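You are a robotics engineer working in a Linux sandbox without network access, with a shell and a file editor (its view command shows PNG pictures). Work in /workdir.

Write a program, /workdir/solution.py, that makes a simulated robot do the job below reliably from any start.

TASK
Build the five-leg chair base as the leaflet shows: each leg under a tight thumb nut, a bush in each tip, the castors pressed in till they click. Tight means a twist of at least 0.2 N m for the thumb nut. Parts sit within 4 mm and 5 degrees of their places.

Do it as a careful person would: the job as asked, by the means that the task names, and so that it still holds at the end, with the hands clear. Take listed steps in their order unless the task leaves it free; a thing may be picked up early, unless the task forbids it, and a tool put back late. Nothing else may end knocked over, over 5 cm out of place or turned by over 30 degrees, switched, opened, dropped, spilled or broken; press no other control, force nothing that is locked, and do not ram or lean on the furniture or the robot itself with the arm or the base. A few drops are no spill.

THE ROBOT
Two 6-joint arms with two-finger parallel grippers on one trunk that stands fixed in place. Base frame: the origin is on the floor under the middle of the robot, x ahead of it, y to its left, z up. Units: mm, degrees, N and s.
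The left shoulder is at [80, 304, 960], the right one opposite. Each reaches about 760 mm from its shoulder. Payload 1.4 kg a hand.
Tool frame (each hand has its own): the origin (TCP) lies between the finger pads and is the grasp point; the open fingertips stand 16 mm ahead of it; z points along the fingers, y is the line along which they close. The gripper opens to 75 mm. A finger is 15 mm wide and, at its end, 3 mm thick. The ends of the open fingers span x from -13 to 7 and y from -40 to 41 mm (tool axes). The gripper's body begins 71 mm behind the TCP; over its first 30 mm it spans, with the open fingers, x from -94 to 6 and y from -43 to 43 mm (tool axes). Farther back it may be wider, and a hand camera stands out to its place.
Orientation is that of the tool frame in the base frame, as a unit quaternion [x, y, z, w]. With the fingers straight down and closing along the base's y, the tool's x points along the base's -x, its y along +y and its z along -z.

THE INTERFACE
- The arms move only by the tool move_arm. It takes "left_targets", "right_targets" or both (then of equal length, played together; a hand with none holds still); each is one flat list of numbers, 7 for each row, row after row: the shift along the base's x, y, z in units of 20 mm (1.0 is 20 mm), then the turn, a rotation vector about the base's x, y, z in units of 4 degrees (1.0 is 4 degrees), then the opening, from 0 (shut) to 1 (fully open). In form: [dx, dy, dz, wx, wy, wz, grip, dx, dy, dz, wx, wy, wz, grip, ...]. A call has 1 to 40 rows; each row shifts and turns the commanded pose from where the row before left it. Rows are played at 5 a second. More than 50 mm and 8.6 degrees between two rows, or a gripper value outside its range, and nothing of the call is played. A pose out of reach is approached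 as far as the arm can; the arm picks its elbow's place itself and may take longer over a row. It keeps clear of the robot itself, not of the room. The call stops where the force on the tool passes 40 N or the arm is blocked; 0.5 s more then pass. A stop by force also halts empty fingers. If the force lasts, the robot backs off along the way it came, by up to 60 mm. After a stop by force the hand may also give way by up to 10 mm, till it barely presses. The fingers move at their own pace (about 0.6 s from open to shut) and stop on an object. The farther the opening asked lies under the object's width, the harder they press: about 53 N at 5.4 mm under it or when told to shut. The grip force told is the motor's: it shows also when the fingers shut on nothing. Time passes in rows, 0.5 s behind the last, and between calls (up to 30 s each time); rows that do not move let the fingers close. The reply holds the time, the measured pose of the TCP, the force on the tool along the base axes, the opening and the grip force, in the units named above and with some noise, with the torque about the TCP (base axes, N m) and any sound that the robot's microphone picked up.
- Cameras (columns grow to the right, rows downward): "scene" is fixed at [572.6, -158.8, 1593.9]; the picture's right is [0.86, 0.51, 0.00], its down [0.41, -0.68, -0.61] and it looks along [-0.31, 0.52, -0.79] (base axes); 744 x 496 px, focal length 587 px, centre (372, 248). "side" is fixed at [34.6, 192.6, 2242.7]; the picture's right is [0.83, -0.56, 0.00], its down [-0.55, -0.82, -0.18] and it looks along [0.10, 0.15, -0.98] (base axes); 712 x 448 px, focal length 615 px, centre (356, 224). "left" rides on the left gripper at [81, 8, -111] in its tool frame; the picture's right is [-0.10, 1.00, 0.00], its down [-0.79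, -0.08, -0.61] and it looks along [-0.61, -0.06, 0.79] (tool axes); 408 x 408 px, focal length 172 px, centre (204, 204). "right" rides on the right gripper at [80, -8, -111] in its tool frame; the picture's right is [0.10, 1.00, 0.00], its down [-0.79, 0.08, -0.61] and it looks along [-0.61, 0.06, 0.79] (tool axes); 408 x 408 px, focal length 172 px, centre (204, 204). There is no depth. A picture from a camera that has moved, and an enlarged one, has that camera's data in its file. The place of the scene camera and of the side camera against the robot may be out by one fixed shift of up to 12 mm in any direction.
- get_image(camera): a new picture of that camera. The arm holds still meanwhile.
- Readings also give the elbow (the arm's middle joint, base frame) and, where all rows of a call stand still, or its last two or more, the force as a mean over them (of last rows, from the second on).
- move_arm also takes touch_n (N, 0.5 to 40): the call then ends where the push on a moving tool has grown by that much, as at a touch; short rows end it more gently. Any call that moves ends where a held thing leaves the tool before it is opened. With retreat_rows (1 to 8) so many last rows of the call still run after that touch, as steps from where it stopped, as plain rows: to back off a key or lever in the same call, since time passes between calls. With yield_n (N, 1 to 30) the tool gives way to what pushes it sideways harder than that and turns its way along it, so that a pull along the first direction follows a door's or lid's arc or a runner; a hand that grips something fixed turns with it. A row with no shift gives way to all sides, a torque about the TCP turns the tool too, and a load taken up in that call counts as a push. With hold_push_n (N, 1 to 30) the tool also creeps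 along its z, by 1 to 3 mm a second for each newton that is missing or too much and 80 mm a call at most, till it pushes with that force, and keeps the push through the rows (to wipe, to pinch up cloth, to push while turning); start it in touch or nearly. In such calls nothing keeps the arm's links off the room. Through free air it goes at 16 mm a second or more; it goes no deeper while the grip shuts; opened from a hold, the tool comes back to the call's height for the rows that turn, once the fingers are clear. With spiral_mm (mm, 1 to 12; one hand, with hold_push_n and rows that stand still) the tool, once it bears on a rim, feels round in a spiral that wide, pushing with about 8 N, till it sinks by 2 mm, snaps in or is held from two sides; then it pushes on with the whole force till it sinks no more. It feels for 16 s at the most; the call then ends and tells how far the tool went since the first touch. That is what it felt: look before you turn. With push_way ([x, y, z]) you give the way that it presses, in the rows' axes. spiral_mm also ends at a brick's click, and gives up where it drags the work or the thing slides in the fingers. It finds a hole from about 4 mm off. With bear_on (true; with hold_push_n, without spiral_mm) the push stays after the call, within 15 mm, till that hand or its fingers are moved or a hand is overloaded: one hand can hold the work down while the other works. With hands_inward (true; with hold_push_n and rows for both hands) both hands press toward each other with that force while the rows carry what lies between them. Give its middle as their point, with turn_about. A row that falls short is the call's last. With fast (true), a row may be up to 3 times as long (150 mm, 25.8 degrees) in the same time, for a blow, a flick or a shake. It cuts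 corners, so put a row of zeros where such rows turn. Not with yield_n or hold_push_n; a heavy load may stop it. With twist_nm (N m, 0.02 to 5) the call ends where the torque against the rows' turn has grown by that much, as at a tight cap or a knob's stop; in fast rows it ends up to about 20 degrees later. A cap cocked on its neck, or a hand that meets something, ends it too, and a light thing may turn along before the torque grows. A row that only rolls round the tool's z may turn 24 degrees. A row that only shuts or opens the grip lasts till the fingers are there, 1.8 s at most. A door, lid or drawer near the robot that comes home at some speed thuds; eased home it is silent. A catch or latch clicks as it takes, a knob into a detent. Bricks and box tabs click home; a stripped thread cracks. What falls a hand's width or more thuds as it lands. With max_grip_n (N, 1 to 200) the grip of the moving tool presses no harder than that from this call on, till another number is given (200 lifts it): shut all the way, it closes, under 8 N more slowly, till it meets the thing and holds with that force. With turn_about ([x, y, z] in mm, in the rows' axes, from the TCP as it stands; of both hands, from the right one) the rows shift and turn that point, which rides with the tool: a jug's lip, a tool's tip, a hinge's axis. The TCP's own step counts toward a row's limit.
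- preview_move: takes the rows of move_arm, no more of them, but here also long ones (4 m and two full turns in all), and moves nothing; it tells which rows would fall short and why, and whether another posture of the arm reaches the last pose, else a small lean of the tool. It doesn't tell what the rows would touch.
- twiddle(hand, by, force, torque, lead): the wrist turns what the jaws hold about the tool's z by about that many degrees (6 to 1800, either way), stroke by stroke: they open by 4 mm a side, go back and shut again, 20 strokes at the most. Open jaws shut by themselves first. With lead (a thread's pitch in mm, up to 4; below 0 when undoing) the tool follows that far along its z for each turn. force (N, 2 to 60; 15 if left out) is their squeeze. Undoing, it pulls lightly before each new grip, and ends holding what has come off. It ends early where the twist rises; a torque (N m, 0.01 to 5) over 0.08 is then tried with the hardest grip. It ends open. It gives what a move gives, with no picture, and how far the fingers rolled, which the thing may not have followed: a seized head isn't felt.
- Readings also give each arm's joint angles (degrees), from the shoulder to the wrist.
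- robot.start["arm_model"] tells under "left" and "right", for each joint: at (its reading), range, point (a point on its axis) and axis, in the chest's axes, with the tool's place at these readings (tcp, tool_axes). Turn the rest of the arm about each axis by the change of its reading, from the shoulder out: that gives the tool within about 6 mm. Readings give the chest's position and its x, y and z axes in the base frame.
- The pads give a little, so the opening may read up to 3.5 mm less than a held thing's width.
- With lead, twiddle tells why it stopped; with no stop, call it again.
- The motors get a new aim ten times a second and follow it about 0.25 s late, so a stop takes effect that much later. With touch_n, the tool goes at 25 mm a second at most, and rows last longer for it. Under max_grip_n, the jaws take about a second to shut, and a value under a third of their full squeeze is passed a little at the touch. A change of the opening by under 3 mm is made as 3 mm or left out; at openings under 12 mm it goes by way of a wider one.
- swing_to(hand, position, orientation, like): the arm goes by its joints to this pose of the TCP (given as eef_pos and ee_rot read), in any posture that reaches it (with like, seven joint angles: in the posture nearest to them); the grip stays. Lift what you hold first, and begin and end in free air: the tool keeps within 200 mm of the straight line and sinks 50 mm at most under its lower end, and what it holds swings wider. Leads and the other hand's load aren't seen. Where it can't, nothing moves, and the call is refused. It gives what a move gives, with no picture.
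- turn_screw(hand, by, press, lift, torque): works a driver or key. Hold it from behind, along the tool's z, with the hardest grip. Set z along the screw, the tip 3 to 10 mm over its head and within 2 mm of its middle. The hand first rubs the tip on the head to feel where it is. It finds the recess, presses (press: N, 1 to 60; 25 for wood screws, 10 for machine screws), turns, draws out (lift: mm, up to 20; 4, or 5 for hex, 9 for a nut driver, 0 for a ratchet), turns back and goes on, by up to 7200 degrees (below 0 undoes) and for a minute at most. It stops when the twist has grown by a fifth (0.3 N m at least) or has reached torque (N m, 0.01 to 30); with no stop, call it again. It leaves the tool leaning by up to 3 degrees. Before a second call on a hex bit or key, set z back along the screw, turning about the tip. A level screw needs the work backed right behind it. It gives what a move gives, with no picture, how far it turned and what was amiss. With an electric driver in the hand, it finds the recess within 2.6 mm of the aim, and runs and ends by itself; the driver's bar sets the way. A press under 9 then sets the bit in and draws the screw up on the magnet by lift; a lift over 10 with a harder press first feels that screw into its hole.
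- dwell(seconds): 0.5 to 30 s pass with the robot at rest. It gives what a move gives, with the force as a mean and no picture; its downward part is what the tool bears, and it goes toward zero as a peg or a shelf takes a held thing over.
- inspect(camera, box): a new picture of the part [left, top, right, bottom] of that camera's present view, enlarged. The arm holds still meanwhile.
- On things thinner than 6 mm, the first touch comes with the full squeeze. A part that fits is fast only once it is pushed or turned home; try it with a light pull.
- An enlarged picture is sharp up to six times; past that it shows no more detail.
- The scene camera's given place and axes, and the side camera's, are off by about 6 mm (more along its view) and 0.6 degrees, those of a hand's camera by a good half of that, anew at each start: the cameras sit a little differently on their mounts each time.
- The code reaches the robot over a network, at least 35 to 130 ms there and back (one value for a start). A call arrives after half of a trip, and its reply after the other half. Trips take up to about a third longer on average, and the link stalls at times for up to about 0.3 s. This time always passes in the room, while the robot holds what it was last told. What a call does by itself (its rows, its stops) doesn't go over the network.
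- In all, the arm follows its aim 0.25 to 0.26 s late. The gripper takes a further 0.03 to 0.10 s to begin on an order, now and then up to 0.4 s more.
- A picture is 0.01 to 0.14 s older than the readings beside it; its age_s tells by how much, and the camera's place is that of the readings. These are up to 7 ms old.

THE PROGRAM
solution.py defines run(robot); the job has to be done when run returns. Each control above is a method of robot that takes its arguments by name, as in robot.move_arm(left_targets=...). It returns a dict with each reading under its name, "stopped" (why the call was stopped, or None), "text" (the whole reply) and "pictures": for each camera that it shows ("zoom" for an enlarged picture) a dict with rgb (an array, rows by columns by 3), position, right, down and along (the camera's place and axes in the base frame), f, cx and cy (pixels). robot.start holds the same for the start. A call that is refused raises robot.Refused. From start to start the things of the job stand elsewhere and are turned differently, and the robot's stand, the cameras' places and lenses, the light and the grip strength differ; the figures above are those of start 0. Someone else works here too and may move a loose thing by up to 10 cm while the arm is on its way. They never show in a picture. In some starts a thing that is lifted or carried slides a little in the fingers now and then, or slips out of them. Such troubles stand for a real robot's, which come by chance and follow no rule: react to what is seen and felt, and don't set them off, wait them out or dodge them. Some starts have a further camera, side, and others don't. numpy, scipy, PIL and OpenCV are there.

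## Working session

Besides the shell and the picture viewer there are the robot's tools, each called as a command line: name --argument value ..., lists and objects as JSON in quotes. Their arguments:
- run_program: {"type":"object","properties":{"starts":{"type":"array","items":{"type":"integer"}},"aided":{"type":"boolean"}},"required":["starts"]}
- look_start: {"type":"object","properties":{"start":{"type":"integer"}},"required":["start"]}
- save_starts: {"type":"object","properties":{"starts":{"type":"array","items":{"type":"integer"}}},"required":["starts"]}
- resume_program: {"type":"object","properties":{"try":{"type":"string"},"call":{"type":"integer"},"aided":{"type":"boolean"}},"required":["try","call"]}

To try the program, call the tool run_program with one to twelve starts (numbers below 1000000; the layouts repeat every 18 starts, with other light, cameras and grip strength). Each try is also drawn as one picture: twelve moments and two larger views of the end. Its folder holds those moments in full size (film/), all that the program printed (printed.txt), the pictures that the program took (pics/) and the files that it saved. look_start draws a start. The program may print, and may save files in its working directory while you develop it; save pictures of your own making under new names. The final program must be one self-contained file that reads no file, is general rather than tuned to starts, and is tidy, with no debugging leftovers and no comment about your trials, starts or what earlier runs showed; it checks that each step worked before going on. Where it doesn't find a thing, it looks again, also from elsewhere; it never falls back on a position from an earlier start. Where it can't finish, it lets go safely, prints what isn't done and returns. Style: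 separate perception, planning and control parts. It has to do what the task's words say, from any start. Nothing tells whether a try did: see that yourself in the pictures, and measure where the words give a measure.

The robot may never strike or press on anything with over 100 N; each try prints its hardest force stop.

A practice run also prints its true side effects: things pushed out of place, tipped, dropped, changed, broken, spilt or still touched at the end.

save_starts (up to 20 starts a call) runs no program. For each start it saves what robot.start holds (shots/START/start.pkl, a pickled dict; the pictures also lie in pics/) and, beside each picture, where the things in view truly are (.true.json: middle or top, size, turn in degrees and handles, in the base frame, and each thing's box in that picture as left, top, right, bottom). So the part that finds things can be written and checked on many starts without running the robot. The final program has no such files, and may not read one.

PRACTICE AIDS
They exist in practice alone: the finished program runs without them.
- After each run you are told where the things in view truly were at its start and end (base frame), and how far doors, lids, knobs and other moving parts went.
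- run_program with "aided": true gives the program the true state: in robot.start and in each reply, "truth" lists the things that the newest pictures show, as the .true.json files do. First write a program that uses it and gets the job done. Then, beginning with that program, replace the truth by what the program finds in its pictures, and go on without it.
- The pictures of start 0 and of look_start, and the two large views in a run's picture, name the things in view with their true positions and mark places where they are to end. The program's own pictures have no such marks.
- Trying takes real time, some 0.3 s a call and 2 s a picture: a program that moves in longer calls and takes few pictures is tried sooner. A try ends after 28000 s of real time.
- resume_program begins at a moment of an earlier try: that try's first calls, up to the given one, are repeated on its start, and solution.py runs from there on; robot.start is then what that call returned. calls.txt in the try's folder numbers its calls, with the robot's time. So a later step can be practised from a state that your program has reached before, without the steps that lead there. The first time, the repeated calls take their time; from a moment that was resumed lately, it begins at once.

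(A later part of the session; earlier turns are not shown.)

```bash
cd /workdir; cat m/35_search.py m/40_parts.py m/45_scene.py m/50_space.py
```

```text
# =============================================================================
# Perception: finding the board, the hub and the leaflet
# =============================================================================

TABLE_LEVELS = np.arange(660.0, 841.0, 15.0)


def best_of(views, kind, poses, freedom, count=4, screens=()):
    """Rates rough poses of a big thing, fits the most likely ones and returns the best with its fit."""
    shape = SHAPES[kind]
    every = max(len(shape.points) // 130, 1)
    points, tangents = shape.points[::every], shape.tangents[::every]
    scores = np.concatenate([
        sum(view.agreement(transform(some, points), tangents @ np.swapaxes(some[:, :3, :3], 1, 2), 5).sum(1)
            for view in views)
        for some in np.array_split(poses, len(poses) // 2000 + 1)])
    results = []
    for _ in range(count):
        body = Body(kind, poses[scores.argmax()])
        outline = transform(body.pose, points[::20])
        scores[length(transform(poses, points[::20]) - outline).max(1) < 25] = -np.inf
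        results.append((body, Fit(views, [body], {body: freedom}, (9, 7, 5, 4, 3, 2), screens)))
    return max(results, key=lambda result: result[1].hits[result[0]])


def blue_spots(view):
    """Pixel places of small blue patches in warmer surroundings, the clearest first."""
    warmth = view.channels[..., 1]
    contrast = cv2.GaussianBlur(warmth, (0, 0), 12) - cv2.GaussianBlur(warmth, (0, 0), 2)
    peaks = (contrast == cv2.dilate(contrast, np.ones((15, 15)))) & (view.hidden == 0)
    rows, columns = np.nonzero(peaks)
    return np.c_[columns, rows][np.argsort(-contrast[peaks])[:14]] + 0.5


def find_hub(view, levels=TABLE_LEVELS):
    """The hub, by taking each blue spot for one of the pads of its jig."""
    pads = np.concatenate([view.on_level(blue_spots(view), level + CHANNEL_FLOOR) for level in levels])
    poses = shift(*pads.T)[:, None] @ turn_z(np.arange(0, 360, 2.0)) @ shift(-PAD_RADIUS, 0, -CHANNEL_FLOOR)
    return best_of([view], "hub", poses.reshape(-1, 4, 4), np.diag([15, 15, 15, 0, 0, 3.0]))


def find_board(view, hub):
    """The board on which the hub stands."""
    along, across, turn = grid(np.arange(-160, 161, 10.0), np.arange(-100, 101, 10.0), np.arange(0, 360, 1.5))
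    poses = shift(*hub.position) @ turn_z(turn) @ shift(across, along)
    warmth = cv2.GaussianBlur(view.channels[..., 1], (0, 0), 2)
    rim = np.array([(x, y, 0) for x in (-1, 0, 1) for y in (-1, -0.5, 0, 0.5, 1) if max(abs(x), abs(y)) == 1])
    contrast = 0.0
    for margin, sign in ((-15, 1), (15, -1)):
        pixels = view.project(transform(poses, rim * np.r_[BOARD_HALF + margin, 0]))
        cells = np.clip(pixels, 0, view.size - 1).astype(int)
        contrast = contrast + sign * warmth[cells[..., 1], cells[..., 0]]
    likely = poses[np.argsort(-np.clip(contrast, -0.5, 0.5).sum(1))[:6000]]
    return best_of([view], "board", likely, np.diag([15, 15, 3, 0, 0, 2.0]), 6, [hub])


def find_leaflet(views, board):
    """The leaflet behind the board; where it does not show, its place is taken to be the nearest."""
    x, y, turn = grid(np.arange(0, 121, 8.0), np.arange(-120, 121, 8.0), np.arange(-12, 12.1, 1.5))
    edge = board.pose @ shift(BOARD_HALF[0], 0, -BOARD_THICKNESS)
    leaflet, fit = best_of(views, "leaflet", edge @ shift(x, y) @ turn_z(turn), sliding(15, 3), 3)
    return leaflet if fit.support() > 0.3 else Body("leaflet", edge @ shift(35))


# =============================================================================
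# Perception: finding and telling apart the loose parts
# =============================================================================

ORDER = ("leg", "nut", "bush", "castor")
ROUND = ("nut", "bush")
MIDDLES = {"leg": np.array([0, 0, 11.0]), "nut": np.array([0, 0, 10.5]), "bush": np.array([0, 0, 18.9]),
           "castor": CASTOR_AXLE}
SIZES = {"leg": 90.0, "nut": 15.0, "bush": 20.0, "castor": 50.0}       # of a ball round the middle
# The ways in which a part can lie, as a turn and the height of its middle; the handiest comes first.
RESTS = {kind: np.array([shift(z=height) @ turn @ shift(*-MIDDLES[kind]) for turn, height in ways])
         for kind, ways in {
             "leg": [(turn_x(0), 11), (turn_x(90), 13.2), (turn_x(180), 11), (turn_x(270), 13.2)],
             "nut": [(turn_x(0), 10.5), (turn_y(90), 12.8), (turn_x(180), 5.1)],
             "bush": [(turn_x(0), 18.9), (turn_y(77.6), 12.3), (turn_x(180), 2.6)],
             "castor": [(turn_y(51), 25), (turn_y(-85), 25), (turn_x(90), 24.3), (turn_x(-90), 24.3)]}.items()}


def middle(part):
    return transform(part.pose, MIDDLES[part.kind])


def best_views(views, place):
    """Up to four views, each of another camera, that show the surroundings of a place best."""
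    ring = place + transform(turn_z(np.arange(0, 360, 30.0))[:, None], [[15, 0, 0], [35, 0, 15]]).reshape(-1, 3)
    rated = [(view.shows(view.project(ring)).mean(), view) for view in views]
    chosen = {}
    for share, view in sorted(rated, key=lambda entry: -entry[0] ** 3 * entry[1].scale(place)):
        if share > 0.6 and len(chosen) < 4:
            chosen.setdefault(view.camera, view)
    return list(chosen.values())


def rate_poses(views, shape, poses, offsets, tolerance):
    """How well a shape's edges agree with the views, for each pose shifted by each offset."""
    scores = np.zeros((len(poses), len(offsets)))
    place = transform(poses, shape.points[::16]).mean((0, 1))
    every = 1 + (len(poses) > 20)
    for view in views:
        if not view.shows(view.project(place)):
            continue
        eyes = transform(inverse(poses), view.camera.position)
        points, tangents = shape.edges(eyes)
        owners, edges = np.indices(points.shape[:2])[:, :, ::every].reshape(2, -1)
        points = points[owners, edges]
        shown = ~blocked(points + CHAMFER_DEPTH * unit(eyes[owners] - points), eyes[owners], shape.solids)
        owners, points, tangents = owners[shown], points[shown], tangents[edges[shown]]
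        pixels, _, normals = edge_normals(view, transform(poses[owners], points[:, None])[:, 0],
                                          (poses[owners, :3, :3] @ tangents[..., None])[..., 0])
        responses = view.responses(int(np.clip(round(tolerance * view.scale(place)), 3, 15)))
        rows, columns = responses.shape[1:]
        layers = np.round(heading(normals) / 22.5).astype(int) % 8
        cells = layers * rows * columns + np.floor(pixels).astype(int) @ [1, columns]
        steps = np.round(view.project(place + offsets) - view.project(place)).astype(int) @ [1, columns]
        values = responses.take(cells[:, None] + steps, mode="clip") - np.float32(0.15)
        values[~view.shows(pixels)] = 0
        scores += every * np.add.reduceat(values, np.searchsorted(owners, np.arange(len(poses))))
    return scores


def stands(kind, pose):
    """Whether a round part has its axis upright, so that its heading does not matter."""
    return kind in ROUND and abs(pose[2, 2]) > 0.99


def spun(kind, rest, step):
    return turn_z(np.arange(0, 1 if stands(kind, rest) else 360, step)) @ rest


def fit_part(views, kind, pose, freedom, screens):
    """A part fitted from a first guess, with its support; its merit is what it explains less what it lacks."""
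    part = Body(kind, pose)
    reach = np.clip(3 * max(view.scale(part.position) for view in views), 4, 10)
    fit = Fit(views, [part], {part: freedom}, (reach, 0.7 * reach, 0.5 * reach, 2, 2), screens)
    above_clutter = rate_poses(views, part.shape, part.pose[None], np.zeros((1, 3)), 3.0)[0, 0]
    part.merit, part.support = (fit.hits[part] - 0.4 * fit.seen[part] + above_clutter) / len(views), fit.support()
    return part


def ways_to_lie(kind):
    """Stacks of poses in which a thing may lie round a spot on the floor; a leg has one end there."""
    if kind == "wheels":
        return [shift(z=25 + 10 * np.sin(np.radians(2 * lean))) @ turn_z(np.arange(0, span, step)) @ turn_x(lean)
                for lean, span, step in ((0, 180, 15), (15, 360, 15), (35, 360, 20), (72, 360, 45), (90, 1, 1))]
    ends, step = ((-69, 69), 5) if kind == "leg" else ((0,), 15)
    return [np.concatenate([spun(kind, shift(end) @ rest, step) for end in ends]) for rest in RESTS[kind]]


def guesses(views, kind, place, reach, floor):
    """The best pose, with its rating, for each way in which a thing can lie on the floor round this place."""
    step = max(reach / 7, 1.5)
    x, y = grid(*[np.arange(-reach, reach + 0.1, step)] * 2)
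    spots = place + np.c_[x, y, 0 * x]
    margins = (2, 22) if kind == "wheels" else (2,)
    offsets = np.unique(np.concatenate([np.c_[x, y, floor.top(spots, m) - place[2]] for m in margins]), axis=0)
    found = []
    for poses in ways_to_lie(kind):
        scores = rate_poses(views, SHAPES[kind], shift(*place) @ poses, offsets, max(3.0, step))
        pose, offset = np.unravel_index(scores.argmax(), scores.shape)
        found.append((scores.max() / len(views), shift(*place + offsets[offset]) @ poses[pose]))
    return sorted(found, key=lambda guess: -guess[0])


def most_telling(parts):
    return max(parts, key=lambda part: part.merit, default=None)


def castor_on(views, wheels, screens):
    """The castor that has its wheels at this pose, by a search for its stem all round the axle."""
    spin, flip = grid(np.arange(0, 360, 6.0), np.array([0, 180]))
    poses = wheels @ turn_y(spin) @ turn_z(flip) @ shift(*-CASTOR_AXLE)
    solids = [solid for body in screens for solid in body.solids()]
    buried = inside(transform(poses, [[0, 0, -CASTOR_STEM + 3], [0, 0, -5]]), solids, -3.5).any(1)
    scores = rate_poses(views, SHAPES["castor"], poses, np.zeros((1, 3)), 3.0)[:, 0] - 5 * buried * len(views)
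    return most_telling(fit_part(views, "castor", poses[k], loosely(2, 4), screens) for k in np.argsort(-scores)[:3])


def best_guess(views, kind, poses, screens):
    """Fits guesses as lying just so, and the best of them also as leaning, and returns the best part."""
    if kind == "wheels":
        wheels = most_telling(fit_part(views, kind, pose, loosely(5, 10), screens) for pose in poses)
        wheels = fit_part(views, kind, wheels.pose, loosely(4, 8), screens)
        return castor_on(views, wheels.pose, screens) if wheels.support > 0.4 else wheels
    part = most_telling(fit_part(views, kind, pose, sliding(4, 0 if stands(kind, pose) else 8), screens)
                        for pose in poses)
    if 0.25 < part.support < 0.88:
        leaning = fit_part(views, kind, part.pose, loosely(4, 8), screens)
        if leaning.support > part.support + 0.07 and leaning.merit > 1.1 * part.merit:
            return leaning
    return part


def believable(part, screens):
    """Whether a fitted part shows well enough, and not where another is."""
    others = [solid for body in screens if body.kind in ORDER for solid in body.solids()]
    return (part.kind in ORDER and part.support > (0.6 if part.kind == "leg" else 0.5) and part.merit > 22
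            and inside(part.points(), others, 1).mean() < 0.2)


def identify(views, place, floor, screens, again=True):
    """The part that shows round a place on the floor, or None; a doubtful one is sought again round itself."""
    rated = {thing: guesses(views, thing, place, 32 if thing == "wheels" else 14, floor)
             for thing in ("leg", "nut", "bush", "wheels")}
    enough = max(0.5 * max(found[0][0] for found in rated.values()), 14)
    parts = [best_guess(views, thing, [pose for score, pose in found[:3] if score > 0.75 * found[0][0]], screens)
             for thing, found in rated.items() if found[0][0] > enough]
    best = most_telling(parts)
    if again and best and best.kind in ROUND and 0.4 < best.support < 0.72:
        parts.append(identify(views, np.r_[middle(best)[:2], place[2]], floor, screens, False))
    return most_telling(part for part in parts if part and believable(part, screens))


def refit(views, part, screens):
    """A known part fitted anew, as it lay or, if that tells clearly more, with a castor's stem elsewhere."""
    if part.kind != "castor":
        found = best_guess(views, part.kind, [part.pose], screens)
        if found.support > 0.75:
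            return found
        x, y = grid(*[np.arange(-14, 14.1, 2.0)] * 2)
        poses = about_upright(middle(part), np.arange(-9, 10, 3.0)) @ part.pose
        scores = rate_poses(views, part.shape, poses, np.c_[x, y, 0 * x], 2.5)
        pose, offset = np.unravel_index(scores.argmax(), scores.shape)
        return most_telling([found, best_guess(views, part.kind, [shift(x[offset], y[offset]) @ poses[pose]], screens)])
    castor = fit_part(views, "castor", part.pose, np.diag([4, 4, 1, 3, 3, 6]), screens)
    other = castor_on(views, castor.pose @ shift(*CASTOR_AXLE), screens)
    return other if other.merit > castor.merit + 12 else castor


def held_part(views, kind, tool, holds, screens):
    """The part in the fingers, from guesses at its pose in the tool frame; if they fit badly, from a search."""
    def fitted(hold, spreads):
        pose = tool @ hold
        for some in (views[:1], views[1:] if kind != "leg" else views)[:len(views)]:
            part = fit_part(some, kind, pose, hinged(pinch, pose[:3, 3], spreads), screens)
            pose = part.pose
        return part

    pinch = tool @ shift(z=10)
    part = most_telling(fitted(hold, [1.5, 1, 1, 0.5, 1.5, 0.5]) for hold in holds)
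    if part.support < 0.7:
        x, z = grid(*[np.arange(-12, 12.1, 2.0)] * 2)
        offsets = np.c_[x, 0 * x, z] @ tool[:3, :3].T
        spins = np.arange(-180, 180, 6.0) if kind != "leg" else np.arange(-30, 31, 2.0)
        poses = pinch @ turn_y(spins) @ inverse(pinch) @ tool @ holds[0]
        scores = rate_poses(views[-1:], SHAPES[kind], poses, offsets, 2.5) - abs(spins[:, None]) / 30
        pose, offset = np.unravel_index(scores.argmax(), scores.shape)
        other = fitted(inverse(tool) @ shift(*offsets[offset]) @ poses[pose], [3, 1.5, 3, 3, 5, 3])
        return other if other.merit > part.merit + 10 else part
    return part


def racked_castor(views, hole, screens):
    """The castor that stands in the rack's hole at this place, or None."""
    poses = shift(*hole - UP) @ turn_z(np.arange(0, 360, 6.0)) @ turn_y(2)
    scores = rate_poses(views, SHAPES["castor"], poses, np.zeros((1, 3)), 3.0)
    part = fit_part(views, "castor", poses[scores.argmax()], np.diag([0.3, 0.3, 0.1, 1, 1, 6]), screens)
    return part if believable(part, screens) and part.support > 0.55 and length(part.position - hole) < 4 else None


def pegged_bush(views, peg, screens):
    """The bush that stands on the peg at this place, or None."""
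    part = fit_part(views, "bush", shift(*peg), sliding(2, 0), screens)
    return part if believable(part, screens) and part.support > 0.6 and length(part.position - peg) < 3 else None


def solid_corners(solid):
    pose, half, is_round = solid
    angles = np.radians(np.arange(15, 360, 30) if is_round else np.arange(45, 360, 90))
    ring = np.c_[np.cos(angles), np.sin(angles)] * (1.03 if is_round else np.sqrt(2))
    return transform(pose, np.array([(x, y, z) for x, y in ring for z in (-1, 1)]) * half)


def stir(views, places, solids):
    """How much the views show at each place of edges that run all ways and are not those of the solids."""
    total, count = np.zeros(len(places)), np.zeros(len(places))
    for view in views:
        if view.shows(view.project(places)).mean() < 0.02:
            continue
        covered = view.hidden.copy()
        for solid in solids:
            view.cover(covered, solid_corners(solid), 3)
        across, down = view.slopes()
        products = [(a * b).sum(2) for a, b in ((across, across), (across, down), (down, down))]
        power = products[0] + products[2] + 1e-9
        weight = np.clip((np.sqrt(power) - 0.02) / 0.04, 0, 1) * (covered == 0) / power
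        xx, xy, yy = (cv2.GaussianBlur(product * weight, (0, 0), 8 * view.scale(places.mean(0)))
                      for product in products)
        pixels = view.project(places)
        clear = view.shows(pixels) & (view.sample(covered, pixels[None])[0] == 0)
        total += clear * np.sqrt(np.maximum(view.sample((xx + yy) / 2 - np.hypot((xx - yy) / 2, xy), pixels[None])[0], 0))
        count += clear
    return total / (count + 0.3)


def find_parts(views, scene, centre, half, thorough=False):
    """Finds anew the loose parts in a square round the centre; if thorough, also faint ones and those on the hub."""
    square = inverse(shift(*centre) @ turn_z(heading(scene.board.pose[:3, 0])))
    for part in [part for part in scene.loose if abs(transform(square, middle(part))[:2]).max() < half]:
        near = best_views(views, middle(part))
        if near:
            scene.loose.remove(part)
            part = refit(near, part, scene.bodies())
            if believable(part, scene.bodies()) and part.support > 0.62:
                scene.loose.append(part)
    for homes, finder in ((RACK_HOLES, racked_castor), (PEGS, pegged_bush)):
        for home in transform(scene.board.pose, homes):
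            near = abs(transform(square, home)[:2]).max() < half + 20 and best_views(views, home)
            part = near and finder(near, home, scene.bodies())
            scene.loose += [part] if part else []
    x, y = grid(*[np.arange(-half - 12, half + 12.1, 3.0)] * 2)
    places = transform(inverse(square), np.c_[x, y, 0 * x])
    floor = Relief(scene.level - BOARD_THICKNESS).plus([scene.board] + scene.assembly() * thorough)
    places[:, 2] = floor.top(places)
    on_board = transform(inverse(scene.board.pose), places)
    untried, signs = (on_board[:, 0] > -BOARD_HALF[0] - 45) & (on_board[:, 1] < BOARD_HALF[1] + 12), None
    for _ in range(30):
        if signs is None:
            known = [scene.mount, scene.leaflet, *scene.loose] + scene.assembly() * (not thorough)
            solids = scene.board.solids()[1:] + [solid for body in known for solid in body.solids()]
            signs = stir(views, places + 14 * UP, solids)
        best = (signs * untried).argmax()
        if signs[best] * untried[best] < (0.15 if thorough else 0.27):
            return
        untried &= length(places - places[best]) > 20
        near = best_views(views, places[best])
        part = near and identify(near, places[best], floor, scene.bodies())
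        if part:
            scene.loose.append(part)
            signs = None


# =============================================================================
# Perception: what is known of the work place
# =============================================================================

PLACES = range(5)
BEARERS = {"leg": (), "nut": ("leg",), "bush": ("leg",), "castor": ("leg", "bush")}
# The point of a part that meets the stud or enters the hole first.
TIPS = {"leg": np.array([LEG_HOLE, 0, 0]), "nut": np.zeros(3), "bush": np.zeros(3), "castor": -CASTOR_STEM * UP}


class Scene:
    """The fixtures, the parts that lie about, and those that are fitted (by kind and place)."""

    def __init__(self, board, hub, leaflet):
        self.board, self.hub, self.leaflet = board, hub, leaflet
        self.mount = Body("mount", np.eye(4))
        self.loose, self.fitted = [], {}
        self.slack = set()          # places whose nut is on its stud but not yet tight
        self.surveyed = False
        self.settle()

    @property
    def level(self):
        return self.board.position[2]

    def settle(self):
        """Maps the things that do not move."""
        self.ground = Relief(self.level - BOARD_THICKNESS).plus(
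            [self.board, self.leaflet, self.mount, Body("offside", self.board.pose)])

    def assembly(self):
        return [self.hub, *self.fitted.values()]

    def bodies(self):
        return [self.board, *self.assembly(), *self.loose]

    def relief(self, without=()):
        """The heights of all but the given bodies; before the survey, all lies under a blanket."""
        relief = self.ground.plus([body for body in self.assembly() + self.loose if body not in without])
        if not self.surveyed:
            relief.heights = np.maximum(relief.heights, self.level + 90)
        return relief

    def seat(self, kind, place):
        """The pose in which a part of this kind is to end at that place."""
        spoke = self.hub.pose @ turn_z(72 * place)
        if kind == "leg":
            return spoke @ shift(STUD_RADIUS - LEG_HOLE, 0, CHANNEL_FLOOR)
        if kind == "nut":
            return spoke @ shift(STUD_RADIUS, 0, CHANNEL_FLOOR + LEG_HEIGHT)
        if kind == "bush":
            return self.fitted["leg", place].pose @ shift(LEG_SOCKET, 0, LEG_HEIGHT - BUSH_BODY)
        return shift(*self.fitted["bush", place].position + BUSH_HEIGHT * UP) @ turn_z(heading(spoke[:3, 0]))

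    def open_places(self, kind):
        """The places that lack a part of this kind and have what must be there before it."""
        before = ORDER[:ORDER.index(kind)]
        return [place for place in PLACES if (kind, place) not in self.fitted
                and all((other, place) in self.fitted for other in before)]

    def missing(self, kind):
        """How many parts of this kind are nowhere known."""
        return len(PLACES) - sum(body.kind == kind for body in self.bodies())

    def supply(self, kind):
        """The loose parts of a kind; of too many, the most clearly seen."""
        parts = sorted((part for part in self.loose if part.kind == kind), key=lambda part: -part.merit)
        return parts[:len(parts) + self.missing(kind)]

    def carry(self, motion, but=()):
        """Moves the hub and all that is fitted to it."""
        for body in self.assembly():
            if body not in but:
                body.pose = motion @ body.pose


# =============================================================================
# Planning: free space and routes
# =============================================================================

class Relief:
    """The height of whatever stands at each place of a grid."""

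    CELL, CORNER, SIZE = 2.0, np.array([-400.0, -800.0]), np.array([700, 1000])

    def __init__(self, heights):
        self.heights = np.broadcast_to(np.float32(heights), self.SIZE).copy()
        self._widened = {}

    def _cells(self, points):
        return np.clip(np.round((points[..., :2] - self.CORNER) / self.CELL), 0, self.SIZE - 1).astype(int)

    def plus(self, bodies):
        relief = Relief(self.heights)
        for solid in (solid for body in bodies for solid in body.solids()):
            middle, reach = solid[0][:3, 3], abs(solid[0][:3, :3]) @ solid[1]
            low, high = self._cells(middle - reach), self._cells(middle + reach) + 1
            rows, columns = grid(np.arange(low[0], high[0]), np.arange(low[1], high[1]))
            starts = np.c_[self.CORNER + self.CELL * np.c_[rows, columns], np.zeros(len(rows))]
            enter, leave = crossing(solid, starts, np.tile(UP, (len(rows), 1)))
            relief.heights[rows, columns] = np.maximum(relief.heights[rows, columns], leave * (leave > enter))
        return relief

    def top(self, points, margin=0):
        """The greatest height within margin of each point."""
        if margin not in self._widened:
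            across = 2 * int(margin / self.CELL) + 1
            disc = cv2.getStructuringElement(cv2.MORPH_ELLIPSE, (across, across))
            self._widened[margin] = cv2.dilate(self.heights, disc)
        cells = self._cells(points)
        return self._widened[margin][cells[..., 0], cells[..., 1]]

    def gap(self, poses, points, margin):
        """How far the points, at each of the poses, are above all within margin of them."""
        placed = transform(poses, points)
        return (placed[..., 2] - self.top(placed, margin)).min(-1)


def joint_line(start, goal, step=6.5):
    count = int(abs(goal - start).max() / step) + 1
    return start + np.linspace(0, 1, count + 1)[1:, None] * (goal - start)


def raised(errors, tool, heights):
    """The poses that high over a tool pose, each drawn in as far as it takes not to stretch the elbow more."""
    inward = unit((shoulder(errors.side) - tool[:3, 3]) * [1, 1, 0])
    tools = shift(z=np.asarray(heights))[..., None, :, :] @ shift(*np.outer(inward, np.arange(0, 60, 1.5))) @ tool
    elbows = np.minimum(errors.joints_for(tools)[..., 2], min(errors.joints_for(tool)[2], STRETCHED))
    return np.take_along_axis(tools, elbows.argmax(-1)[..., None, None, None], -3)[..., 0, :, :]


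def plan_route(errors, start, goal, points, relief):
    """Joint readings that take the hand (its points, tool frame) up, across and down, no higher than needed."""
    def rise(joints, height):
        tool = errors.links(joints)[-1]
        lift = height - transform(tool, points)[:, 2].min()
        if lift < 3:
            return joints[None]
        lifts = np.linspace(0, lift, int(lift / 22) + 2)[1:]
        return np.r_[[joints], within_limits(errors.joints_for(raised(errors, tool, lifts)))]

    for height in relief.heights.min() + np.arange(40, 320, 20):
        up, down = rise(start, height), rise(goal, height)[::-1]
        for via in (down[0], np.r_[up[-1, 0], down[0, 1:]], np.r_[down[0, 0], up[-1, 1:]]):
            dense = np.r_[joint_line(up[-1], via, 2), joint_line(via, down[0], 2)]
            if relief.gap(errors.links(dense)[-1], points, 20).min() > 14:
                return np.r_[up[1:], joint_line(up[-1], via), joint_line(via, down[0]), down[1:]]
    raise Trouble("there is no free way for the arm")


def hand_pose(side, reach, swing, height, roll=0.0, tilt=0.0, tilt_way=0.0):
    """A tool pose by its place round the shoulder; the fingers tilt outward, or tilt_way from that."""
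    foot = shoulder(side) * [1, 1, 0]
    return (shift(*foot) @ turn_z(swing) @ shift(reach, 0, height) @ turn_z(tilt_way) @ turn_y(-tilt)
            @ turn_z(roll - tilt_way) @ FINGERS_DOWN)
```

```bash
cd /workdir; cat m/55_grasps.py
```

```text
# =============================================================================
# Planning: grasps, and the chain of picks and puts that brings a part to its seat
# =============================================================================

class Grasps:
    """Ways to pinch a kind of part: poses of the tool in its frame, all round some closing lines.

    A line is a frame whose y runs between the pads, the width there, how far ahead
    of the TCP it may lie between the fingers (the best first), and a cost.
    """

    PAD_MIDDLE = -1.5

    def __init__(self, kind, lines):
        rows = []
        for (frame, width, aheads, cost), flip in itertools.product(lines, (0, 180)):
            points = np.r_[finger_points(width + 4), hand_points("left", width + 4)]
            for rank, ahead in enumerate(aheads):
                pinch = np.array([self.PAD_MIDDLE, 0, ahead])
                poses = frame @ turn_y(np.arange(0, 360, 10.0)) @ turn_z(flip) @ shift(*-pinch)
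                clear = ~inside(transform(poses, points), SHAPES[kind].solids, 1.4).any(1)
                rows += [(pose, pinch, width, cost + 1.2 * rank) for pose in poses[clear]]
        self.poses, self.pinches, self.widths, self.costs = (np.array(column) for column in zip(*rows))


GRASPS = {
    "leg": Grasps("leg", [(shift(x, 0, 11) @ turn_x(roll), width, (11, 16), cost)
                          for x, cost in ((-22, 0), (10, 0.5), (40, 2)) for roll, width in ((0, 24.9), (90, 22))]),
    "nut": Grasps("nut", [(shift(z=10.5), 25.6, (9, 12, 14.5), 0)]),
    "bush": Grasps("bush", [(shift(z=18.9), 24.1, (9.5, 12.5), 0), (shift(z=6), 16.9, (11,), 3)]),
    "castor": Grasps("castor", [(shift(8, 0, 32), 48.6, (8,), 0), (shift(*CASTOR_AXLE), 48.6, (8, 15), 1)]
                     + [(shift(*CASTOR_AXLE) @ shift(y=y) @ turn_y(-spin) @ turn_z(90), 50, (10,), 4)
                        for y in (-17, 17) for spin in (0, 51, -85)])}
# How far above its seat a part meets the stud or the rim, and how far above it the fingers let go.
ENTRY = {"leg": STUD_TOP - CHANNEL_FLOOR, "nut": STUD_TOP - CHANNEL_FLOOR - LEG_HEIGHT, "bush": BUSH_BODY,
         "castor": CASTOR_STEM}
RELEASE = {"leg": 0.0, "nut": 0.0, "bush": 8.0, "castor": 0.0}
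STROKE = 95.0               # a nut is turned from this roll of the hand to its opposite
REGRASP_COST, HOPELESS = 12.0, 150.0


def hand_roll(side, tools):
    """How far tools that point down are turned from having the camera toward the shoulder."""
    return wrap(heading(-tools[..., :3, 0]) - heading(tools[..., :3, 3] - shoulder(side)))


def reach_costs(arm, tools):
    """How awkward tool poses are for the arm; infinite where it does not reach them."""
    joints = arm.errors.joints_for(tools)
    room = np.minimum(joints - JOINT_LOW, JOINT_HIGH - joints)
    strain = (np.maximum(1 - room / [10, 15, 28, 15, 35, 12], 0) ** 2).sum(-1)
    strain += 5 * np.maximum(1 - room[..., 2] / 12, 0) ** 2
    tilt, lean = angle_between(tools[..., :3, 2], -UP), joints[..., 4] - 90
    return np.where((room >= 0).all(-1), 3 * strain + (tilt / 40) ** 2 + (lean / 50) ** 2, np.inf)


def clearance_costs(side, tools, opening, relief):
    """How cramped the hand is at tool poses; infinite where it would touch something."""
    fingers, hand = finger_points(opening), hand_points(side, opening)
    costs = np.where(relief.gap(tools, fingers, 2) > 1.2, 0.0, np.inf)
    for points, margin, height, cost in ((hand, 4, 3, np.inf), (fingers, 4, 2, 3), (fingers, 8, 2, 1),
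                                         (hand, 8, 7, 4), (hand, 16, 12, 1.5)):
        left = np.flatnonzero(np.isfinite(costs))
        costs[left] += np.where(relief.gap(tools[left], points, margin) > height, 0, cost)
    return costs


def pose_costs(arm, tools, openings, relief):
    """The cost of putting the tool at each of any array of poses."""
    shape, openings = tools.shape[:-2], np.broadcast_to(openings, tools.shape[:-2]).ravel()
    tools, costs = tools.reshape(-1, 4, 4), np.full(len(openings), np.inf)
    near = np.flatnonzero((tools[:, 2, 2] < -0.37) & (length(tools[:, :3, 3] - shoulder(arm.side)) < 790))
    for some in np.array_split(near, len(near) // 4000 + 1):
        costs[some] = reach_costs(arm, tools[some])
        some = some[np.isfinite(costs[some])]
        for opening in np.unique(openings[some]):
            alike = some[openings[some] == opening]
            costs[alike] += clearance_costs(arm.side, tools[alike], opening, relief)
    return costs.reshape(shape)


def lookout(arm, point, distance, aside, relief):
    """A tool pose from which the hand's camera sees the point clear of the fingers, at an angle aside; or None."""
    slant, roll, share = grid(np.arange(-12, 55, 6.0), np.arange(-90, 91, 45.0), np.array([1, 0.85, 0.7]))
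    tools = (shift(*point) @ turn_z(heading(point - shoulder(arm.side))) @ turn_y(-slant) @ turn_x(aside)
             @ shift(z=distance * share) @ turn_z(roll) @ turn_y(12) @ FINGERS_DOWN @ shift(-80, 0, 111))
    costs = reach_costs(arm, tools) + (slant / 30) ** 2 + abs(roll) / 60 + 15 * (1 - share)
    costs[relief.gap(tools, np.r_[finger_points(FULL_OPENING), hand_points(arm.side, FULL_OPENING)], 25) < 20] = np.inf
    return tools[costs.argmin()] if np.isfinite(costs.min()) else None


def twins(part):
    """The poses that a part may be said to have: all those round its axis, if it is round."""
    if part.kind not in ROUND:
        return part.pose[None]
    upward = part.pose[2, :3]
    return part.pose @ turn_z(heading(upward) * (abs(upward[2]) < 0.9) + np.arange(0, 360, 15.0))


def free_spots(scene, relief, kind):
    """Places on the board with room round them: some that both arms reach, and some by the left one."""
    x, y = grid(*[np.arange(-half + 32, half - 31, 12.0) for half in BOARD_HALF])
    places = transform(scene.board.pose, np.c_[x, y, 0 * x])
    radii = np.array([length((places - shoulder(side))[:, :2]) for side in MIRROR])
    least = 24 if kind in ROUND else 36
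    cramped = sum(relief.top(places, margin) > scene.level + 1 for margin in (least + 12, least + 28))
    spots = []
    for remoteness, count in ((radii.max(0), 7 * (kind != "leg")), (abs(radii[0] - 380), 3 + 5 * (kind == "leg"))):
        ranks = np.where(relief.top(places, least) > scene.level + 1, np.inf, remoteness + 35 * cramped)
        for _ in range(count):
            if np.isfinite(ranks.min()):
                spots.append(places[ranks.argmin()])
                ranks[length(places - spots[-1]) < 40 + 30 * (kind == "leg")] = np.inf
    return spots


# Turns by which a part may be let go askew, to topple into its way of lying.
TOPPLES = {"leg": [turn_x(-28), turn_x(28)], "nut": [], "bush": [], "castor": [turn_y(-32)]}


def stagings(scene, relief, kind, rests):
    """Poses in which a part can be put down, the numbers of the states they lead to, and which are askew."""
    shape, yaws, rows = SHAPES[kind], turn_z(np.arange(0, 360, 15.0)), []
    points = shape.edges(np.array([0, 0, 500.0]))[0][::3]
    for spot, number in itertools.product(free_spots(scene, relief, kind), rests):
        rest, first = RESTS[kind][number], len(rows)
        poses = shift(*spot) @ yaws @ rest
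        under = relief.top(transform(poses, points), 10)
        roomy = (under < scene.level + 1).all(1) & ((under < scene.level - 1).mean(1) < 0.15)
        for yaw, pose in zip(yaws[roomy], poses[roomy]):
            state = first if stands(kind, rest) else len(rows)
            rows.append((pose, state, False))
            for topple in TOPPLES[kind] * (len(rests) > 2 and number == 0):
                askew = topple @ rest
                askew[:3, 3] += transform(rest, MIDDLES[kind]) - transform(askew, MIDDLES[kind])
                rows.append((shift(*spot) @ yaw @ shift(z=3 - transform(askew, points)[:, 2].min()) @ askew, state, True))
    if not rows:
        raise Trouble("there is no room to put a part down")
    return (np.array(column) for column in zip(*rows))


class Pick:
    """A planned pick: the tool's pose, the opening, and the part's pose in the tool frame once the pads bear."""

    def __init__(self, planner, cost, arm, part, pose, number, skew, opening):
        grasps = GRASPS[part.kind]
        self.planner, self.cost, self.arm, self.part, self.opening = planner, cost, arm, part, opening
        self.pinch, self.width = grasps.pinches[number], grasps.widths[number]
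        self.hold, self.twin = inverse(grasps.poses[number]), inverse(part.pose) @ pose
        self.tools = (pose @ grasps.poses[number] @ shift(*self.pinch) @ skew @ shift(*-self.pinch))[None]


class Planner:
    """Finds by value iteration what it costs to get a part of one kind from each grasp to an open seat.

    With no open seat the aim is only to get it out of the way. A wide planner also
    tries the unusual ways of lying.
    """

    # Turns of the hand about its x and z away from a true grasp; the part gives way to the pads.
    SKEWS = {False: ([0], [0]), True: ([-20, -12, 0, 12, 20], [-30, -15, 0, 15, 30])}

    def __init__(self, scene, arms, kind, places, wide=False):
        self.scene, self.arms, self.kind, self.relief = scene, arms, kind, scene.relief()
        rests = range(len(RESTS[kind]) if wide else 1 + (kind == "castor"))
        self.stagings, states, askew = stagings(scene, self.relief, kind, rests)
        seats = [(place, pose) for place in places for pose in twins(Body(kind, scene.seat(kind, place)))]
        self.places, self.seats = [place for place, _ in seats], np.reshape([pose for _, pose in seats], (-1, 4, 4))
        grasps = GRASPS[kind]
        seat = {arm: self._seat_costs(arm, grasps.poses, grasps.widths).min(0, initial=np.inf) for arm in arms}
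        put = {arm: self._put_costs(arm, grasps.poses, grasps.widths) for arm in arms}
        self.onward = np.full(len(states), np.inf if places else 0.0) + 10 * askew
        for _ in range(5):
            self.holding = {arm: np.minimum(seat[arm], (put[arm] + self.onward[:, None]).min(0)) + grasps.costs
                            for arm in arms}
            if places:
                picks = np.min([(put[arm] + self.holding[arm]).min(1) for arm in arms], 0)
                values = np.full(len(states), np.inf)
                np.minimum.at(values, states[~askew], picks[~askew])
                self.onward = REGRASP_COST + values[states] + 10 * askew

    def _put_costs(self, arm, grasps, widths):
        return pose_costs(arm, shift(z=0.5) @ self.stagings[:, None] @ grasps, widths + 16, self.relief)

    def _seat_costs(self, arm, grasps, widths):
        kind, tools = self.kind, self.seats[:, None] @ grasps
        costs = pose_costs(arm, shift(z=RELEASE[kind]) @ tools, widths + 10, self.relief)
        left = np.isfinite(costs)
        costs[left] += reach_costs(arm, shift(z=ENTRY[kind] + 12) @ tools[left])
        costs += angle_between(abs(grasps[:, :3, 1]), np.array([0, 1.0, 0])) ** 2 / 20
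        costs += (angle_between(grasps[:, :3, 2], -UP) / (12 if kind == "castor" else 16)) ** 2
        if kind == "nut":
            costs[:, angle_between(grasps[:, :3, 2], -UP) > 6] = np.inf
            return costs + abs(hand_roll(arm.side, tools) - STROKE) / 25
        camera_behind = transform(grasps, [80, 0, -111])[:, 0] > 0
        return costs + {"leg": 3, "bush": 0, "castor": 6}[kind] * camera_behind

    def best_pick(self, part, skewed=False, relief=None, failures=()):
        """The pick of this part that leads to a seat most cheaply, if there is one."""
        grasps, poses, best = GRASPS[self.kind], twins(part), None
        leans, rolls = grid(*map(np.array, self.SKEWS[skewed]))
        skews, skew_costs = turn_x(leans) @ turn_z(rolls), (leans / 9) ** 2 + (rolls / 14) ** 2
        for arm, (spare, cost) in itertools.product(self.arms, ((18, 0), (11, 2.5))):
            tilts = angle_between((poses[:, None] @ grasps.poses)[..., :3, 2], -UP)
            twin, number = np.nonzero(np.isfinite(self.holding[arm]) & (tilts < 72))
            tools = poses[twin] @ grasps.poses[number] @ shift(*grasps.pinches[number].T)
            slant = 90 - angle_between(tools[:, :3, 1], UP)
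            tools = tools[:, None] @ skews @ shift(*-grasps.pinches[number].T)[:, None]
            openings = grasps.widths[number] + spare
            costs = pose_costs(arm, tools, openings[:, None], relief or self.relief) + skew_costs + cost
            costs += (self.holding[arm][number] + (slant / 15) ** 2)[:, None]
            for failed in failures:
                costs += 15 * (abs(tools - failed)[..., :3, :] < [0.35, 0.35, 0.35, 15]).all((-1, -2))
            if costs.min(initial=np.inf) < (best.cost if best else HOPELESS):
                row, column = np.unravel_index(costs.argmin(), costs.shape)
                best = Pick(self, costs.min(), arm, part, poses[twin[row]], number[row], skews[column], openings[row])
        return best

    def destination(self, arm):
        """Where the arm best takes what it holds: the place (None for the board) and the part's pose there."""
        grasp, width = inverse(arm.hold)[None], np.array([arm.width])
        put, seat = self._put_costs(arm, grasp, width)[:, 0], self._seat_costs(arm, grasp, width)[:, 0]
        put = put + np.minimum(self.onward, 1e3)
        if seat.min(initial=np.inf) < put.min():
            return self.places[seat.argmin()], self.seats[seat.argmin()]
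        return None, self.stagings[put.argmin()] if np.isfinite(put.min()) else self._any_way_down(arm)

    def _any_way_down(self, arm):
        """A pose just over the board for a part that lies oddly in the fingers."""
        spots = np.array(free_spots(self.scene, self.relief, self.kind))
        number, tilt, roll = grid(np.arange(len(spots)), np.arange(0, 61, 15.0), np.arange(-90, 91, 30.0))
        turns = turn_z(heading(spots[number] - shoulder(arm.side))) @ turn_y(-tilt) @ turn_z(roll) @ FINGERS_DOWN
        tools = shift(*(spots[number] - transform(turns @ arm.hold, MIDDLES[self.kind])).T) @ turns
        points = np.r_[arm.points(), finger_points(arm.width + 16)]
        tools = shift(z=3 - self.relief.gap(tools, points, 5)) @ tools
        heights = transform(tools @ arm.hold, MIDDLES[self.kind])[:, 2]
        return tools[(reach_costs(arm, tools) + heights).argmin()] @ arm.hold


class Drag:
    """A planned pull with the shut fingertips on a part that is too far off for a pinch."""

    opening = 0.0

    def __init__(self, arm, part, tools):
        self.arm, self.part, self.tools = arm, part, tools


def plan_drag(arms, part, relief):
    """The drag that brings the part nearest to an arm, if there is one; the relief is without the part."""
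    outline, drag, least = part.points(), None, np.inf
    top = np.r_[outline[:, :2].mean(0), outline[:, 2].max()]
    arm = min(arms, key=lambda arm: length(top - shoulder(arm.side)))
    away = unit((top - shoulder(arm.side)) * [1, 1, 0])
    tilt, roll, beyond = grid(np.arange(30, 68, 1.5), np.arange(-100, 101, 10.0), np.arange(0, 16.1, 2))
    turns = turn_z(heading(away)) @ turn_y(-tilt) @ turn_z(roll) @ FINGERS_DOWN
    tips = transform(turns, finger_points(0)[:8])
    lowest = tips[np.arange(len(tips)), tips[..., 2].argmin(1)]
    tools = shift(*(top + beyond[:, None] * away - lowest).T) @ turns
    costs = pose_costs(arm, tools, 0.0, relief) - 1.5 * beyond
    tools, costs = tools[np.isfinite(costs)], costs[np.isfinite(costs)]
    for turn, distance in itertools.product(np.arange(-75, 76, 15.0), (20, 35, 50)):
        moves = np.linspace(0, -distance, 4)[:, None] * transform(turn_z(turn), away)
        if len(tools) and relief.top(outline + moves[1:, None], 2).max() < outline[:, 2].min() + 3:
            paths = shift(*moves.T) @ tools[:, None]
            totals = costs + pose_costs(arm, paths[:, 1:], 0.0, relief).mean(1) + 0.4 * moves[-1] @ away
            if totals.min() < least:
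                drag, least = Drag(arm, part, paths[totals.argmin()]), totals.min()
    return drag


def next_move(scene, planner, part, failures, depth=0):
    """The pick of a part, or else what has to come first: a drag, or the pick of a part that is in the way."""
    arms, others = planner.arms, [other for other in scene.loose if other is not part]
    move = planner.best_pick(part, True, None, failures)
    if move or depth > 2:
        return move
    wanted = planner.best_pick(part, True, scene.relief(without=others))
    if not wanted:
        move = plan_drag(arms, part, scene.relief(without=[part]))
        wanted = None if move else plan_drag(arms, part, scene.relief(without=scene.loose))
    if wanted:
        near = [other for other in others if length(other.position - part.position) < 300]
        clashing = [other for other in near if np.isinf(
            clearance_costs(wanted.arm.side, wanted.tools, wanted.opening, Relief(0.0).plus([other]))).any()]
        for other in sorted(clashing or near, key=lambda other: length(other.position - part.position))[:2]:
            move = move or next_move(scene, Planner(scene, arms, other.kind, [], True), other, failures, depth + 1)
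    return move


def choose_move(scene, arms, kind, failures):
    """What is best done next to get a part of this kind fitted; the plain ways are tried first."""
    for wide in (False, True):
        planner = Planner(scene, arms, kind, scene.open_places(kind), wide)
        for skewed in (False, True):
            picks = [pick for part in scene.supply(kind) if (pick := planner.best_pick(part, skewed, None, failures))]
            if picks:
                return min(picks, key=lambda pick: pick.cost)
    moves = (next_move(scene, planner, part, failures) for part in scene.supply(kind))
    return next((move for move in moves if move), None)


def hub_goal(scene):
    """The shift that brings all of the hub's seats within the left arm's reach, clear of the loose parts."""
    away = (scene.hub.position - shoulder("left")) * [1, 1, 0]
    needed = np.clip(length(away), 365, 408) - length(away)
    if abs(needed) < 12:
        return None
    relief, outline = Relief(0.0).plus(scene.loose), scene.hub.points()
    turns = np.arange(-30, 31, 10.0)
    moves = transform(turn_z(turns), unit(away)) * needed / np.cos(np.radians(turns))[:, None]
    touched = [(relief.top(outline + move * np.linspace(0.2, 1, 5)[:, None, None], 6) > 0).sum() for move in moves]
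    return moves[np.argmin(touched + abs(turns) / 10)]


def hub_grasp(scene, arm):
    """The tool pose at which the arm pinches the ring in the middle of the hub."""
    tilt, roll, height = grid(np.arange(0, 41, 4.0), np.arange(-30, 31, 6.0), np.arange(42, 47, 1.0))
    tools = (shift(*scene.hub.position) @ shift(z=height) @ turn_z(heading(scene.hub.position - shoulder(arm.side)) + roll)
             @ turn_y(-tilt) @ FINGERS_DOWN @ shift(-Grasps.PAD_MIDDLE, 0, -12))
    costs = pose_costs(arm, tools, 70.0, scene.relief()) + 2 * height + abs(roll) / 15
    if np.isinf(costs.min()):
        raise Trouble("the hub cannot be reached")
    return tools[costs.argmin()]
```

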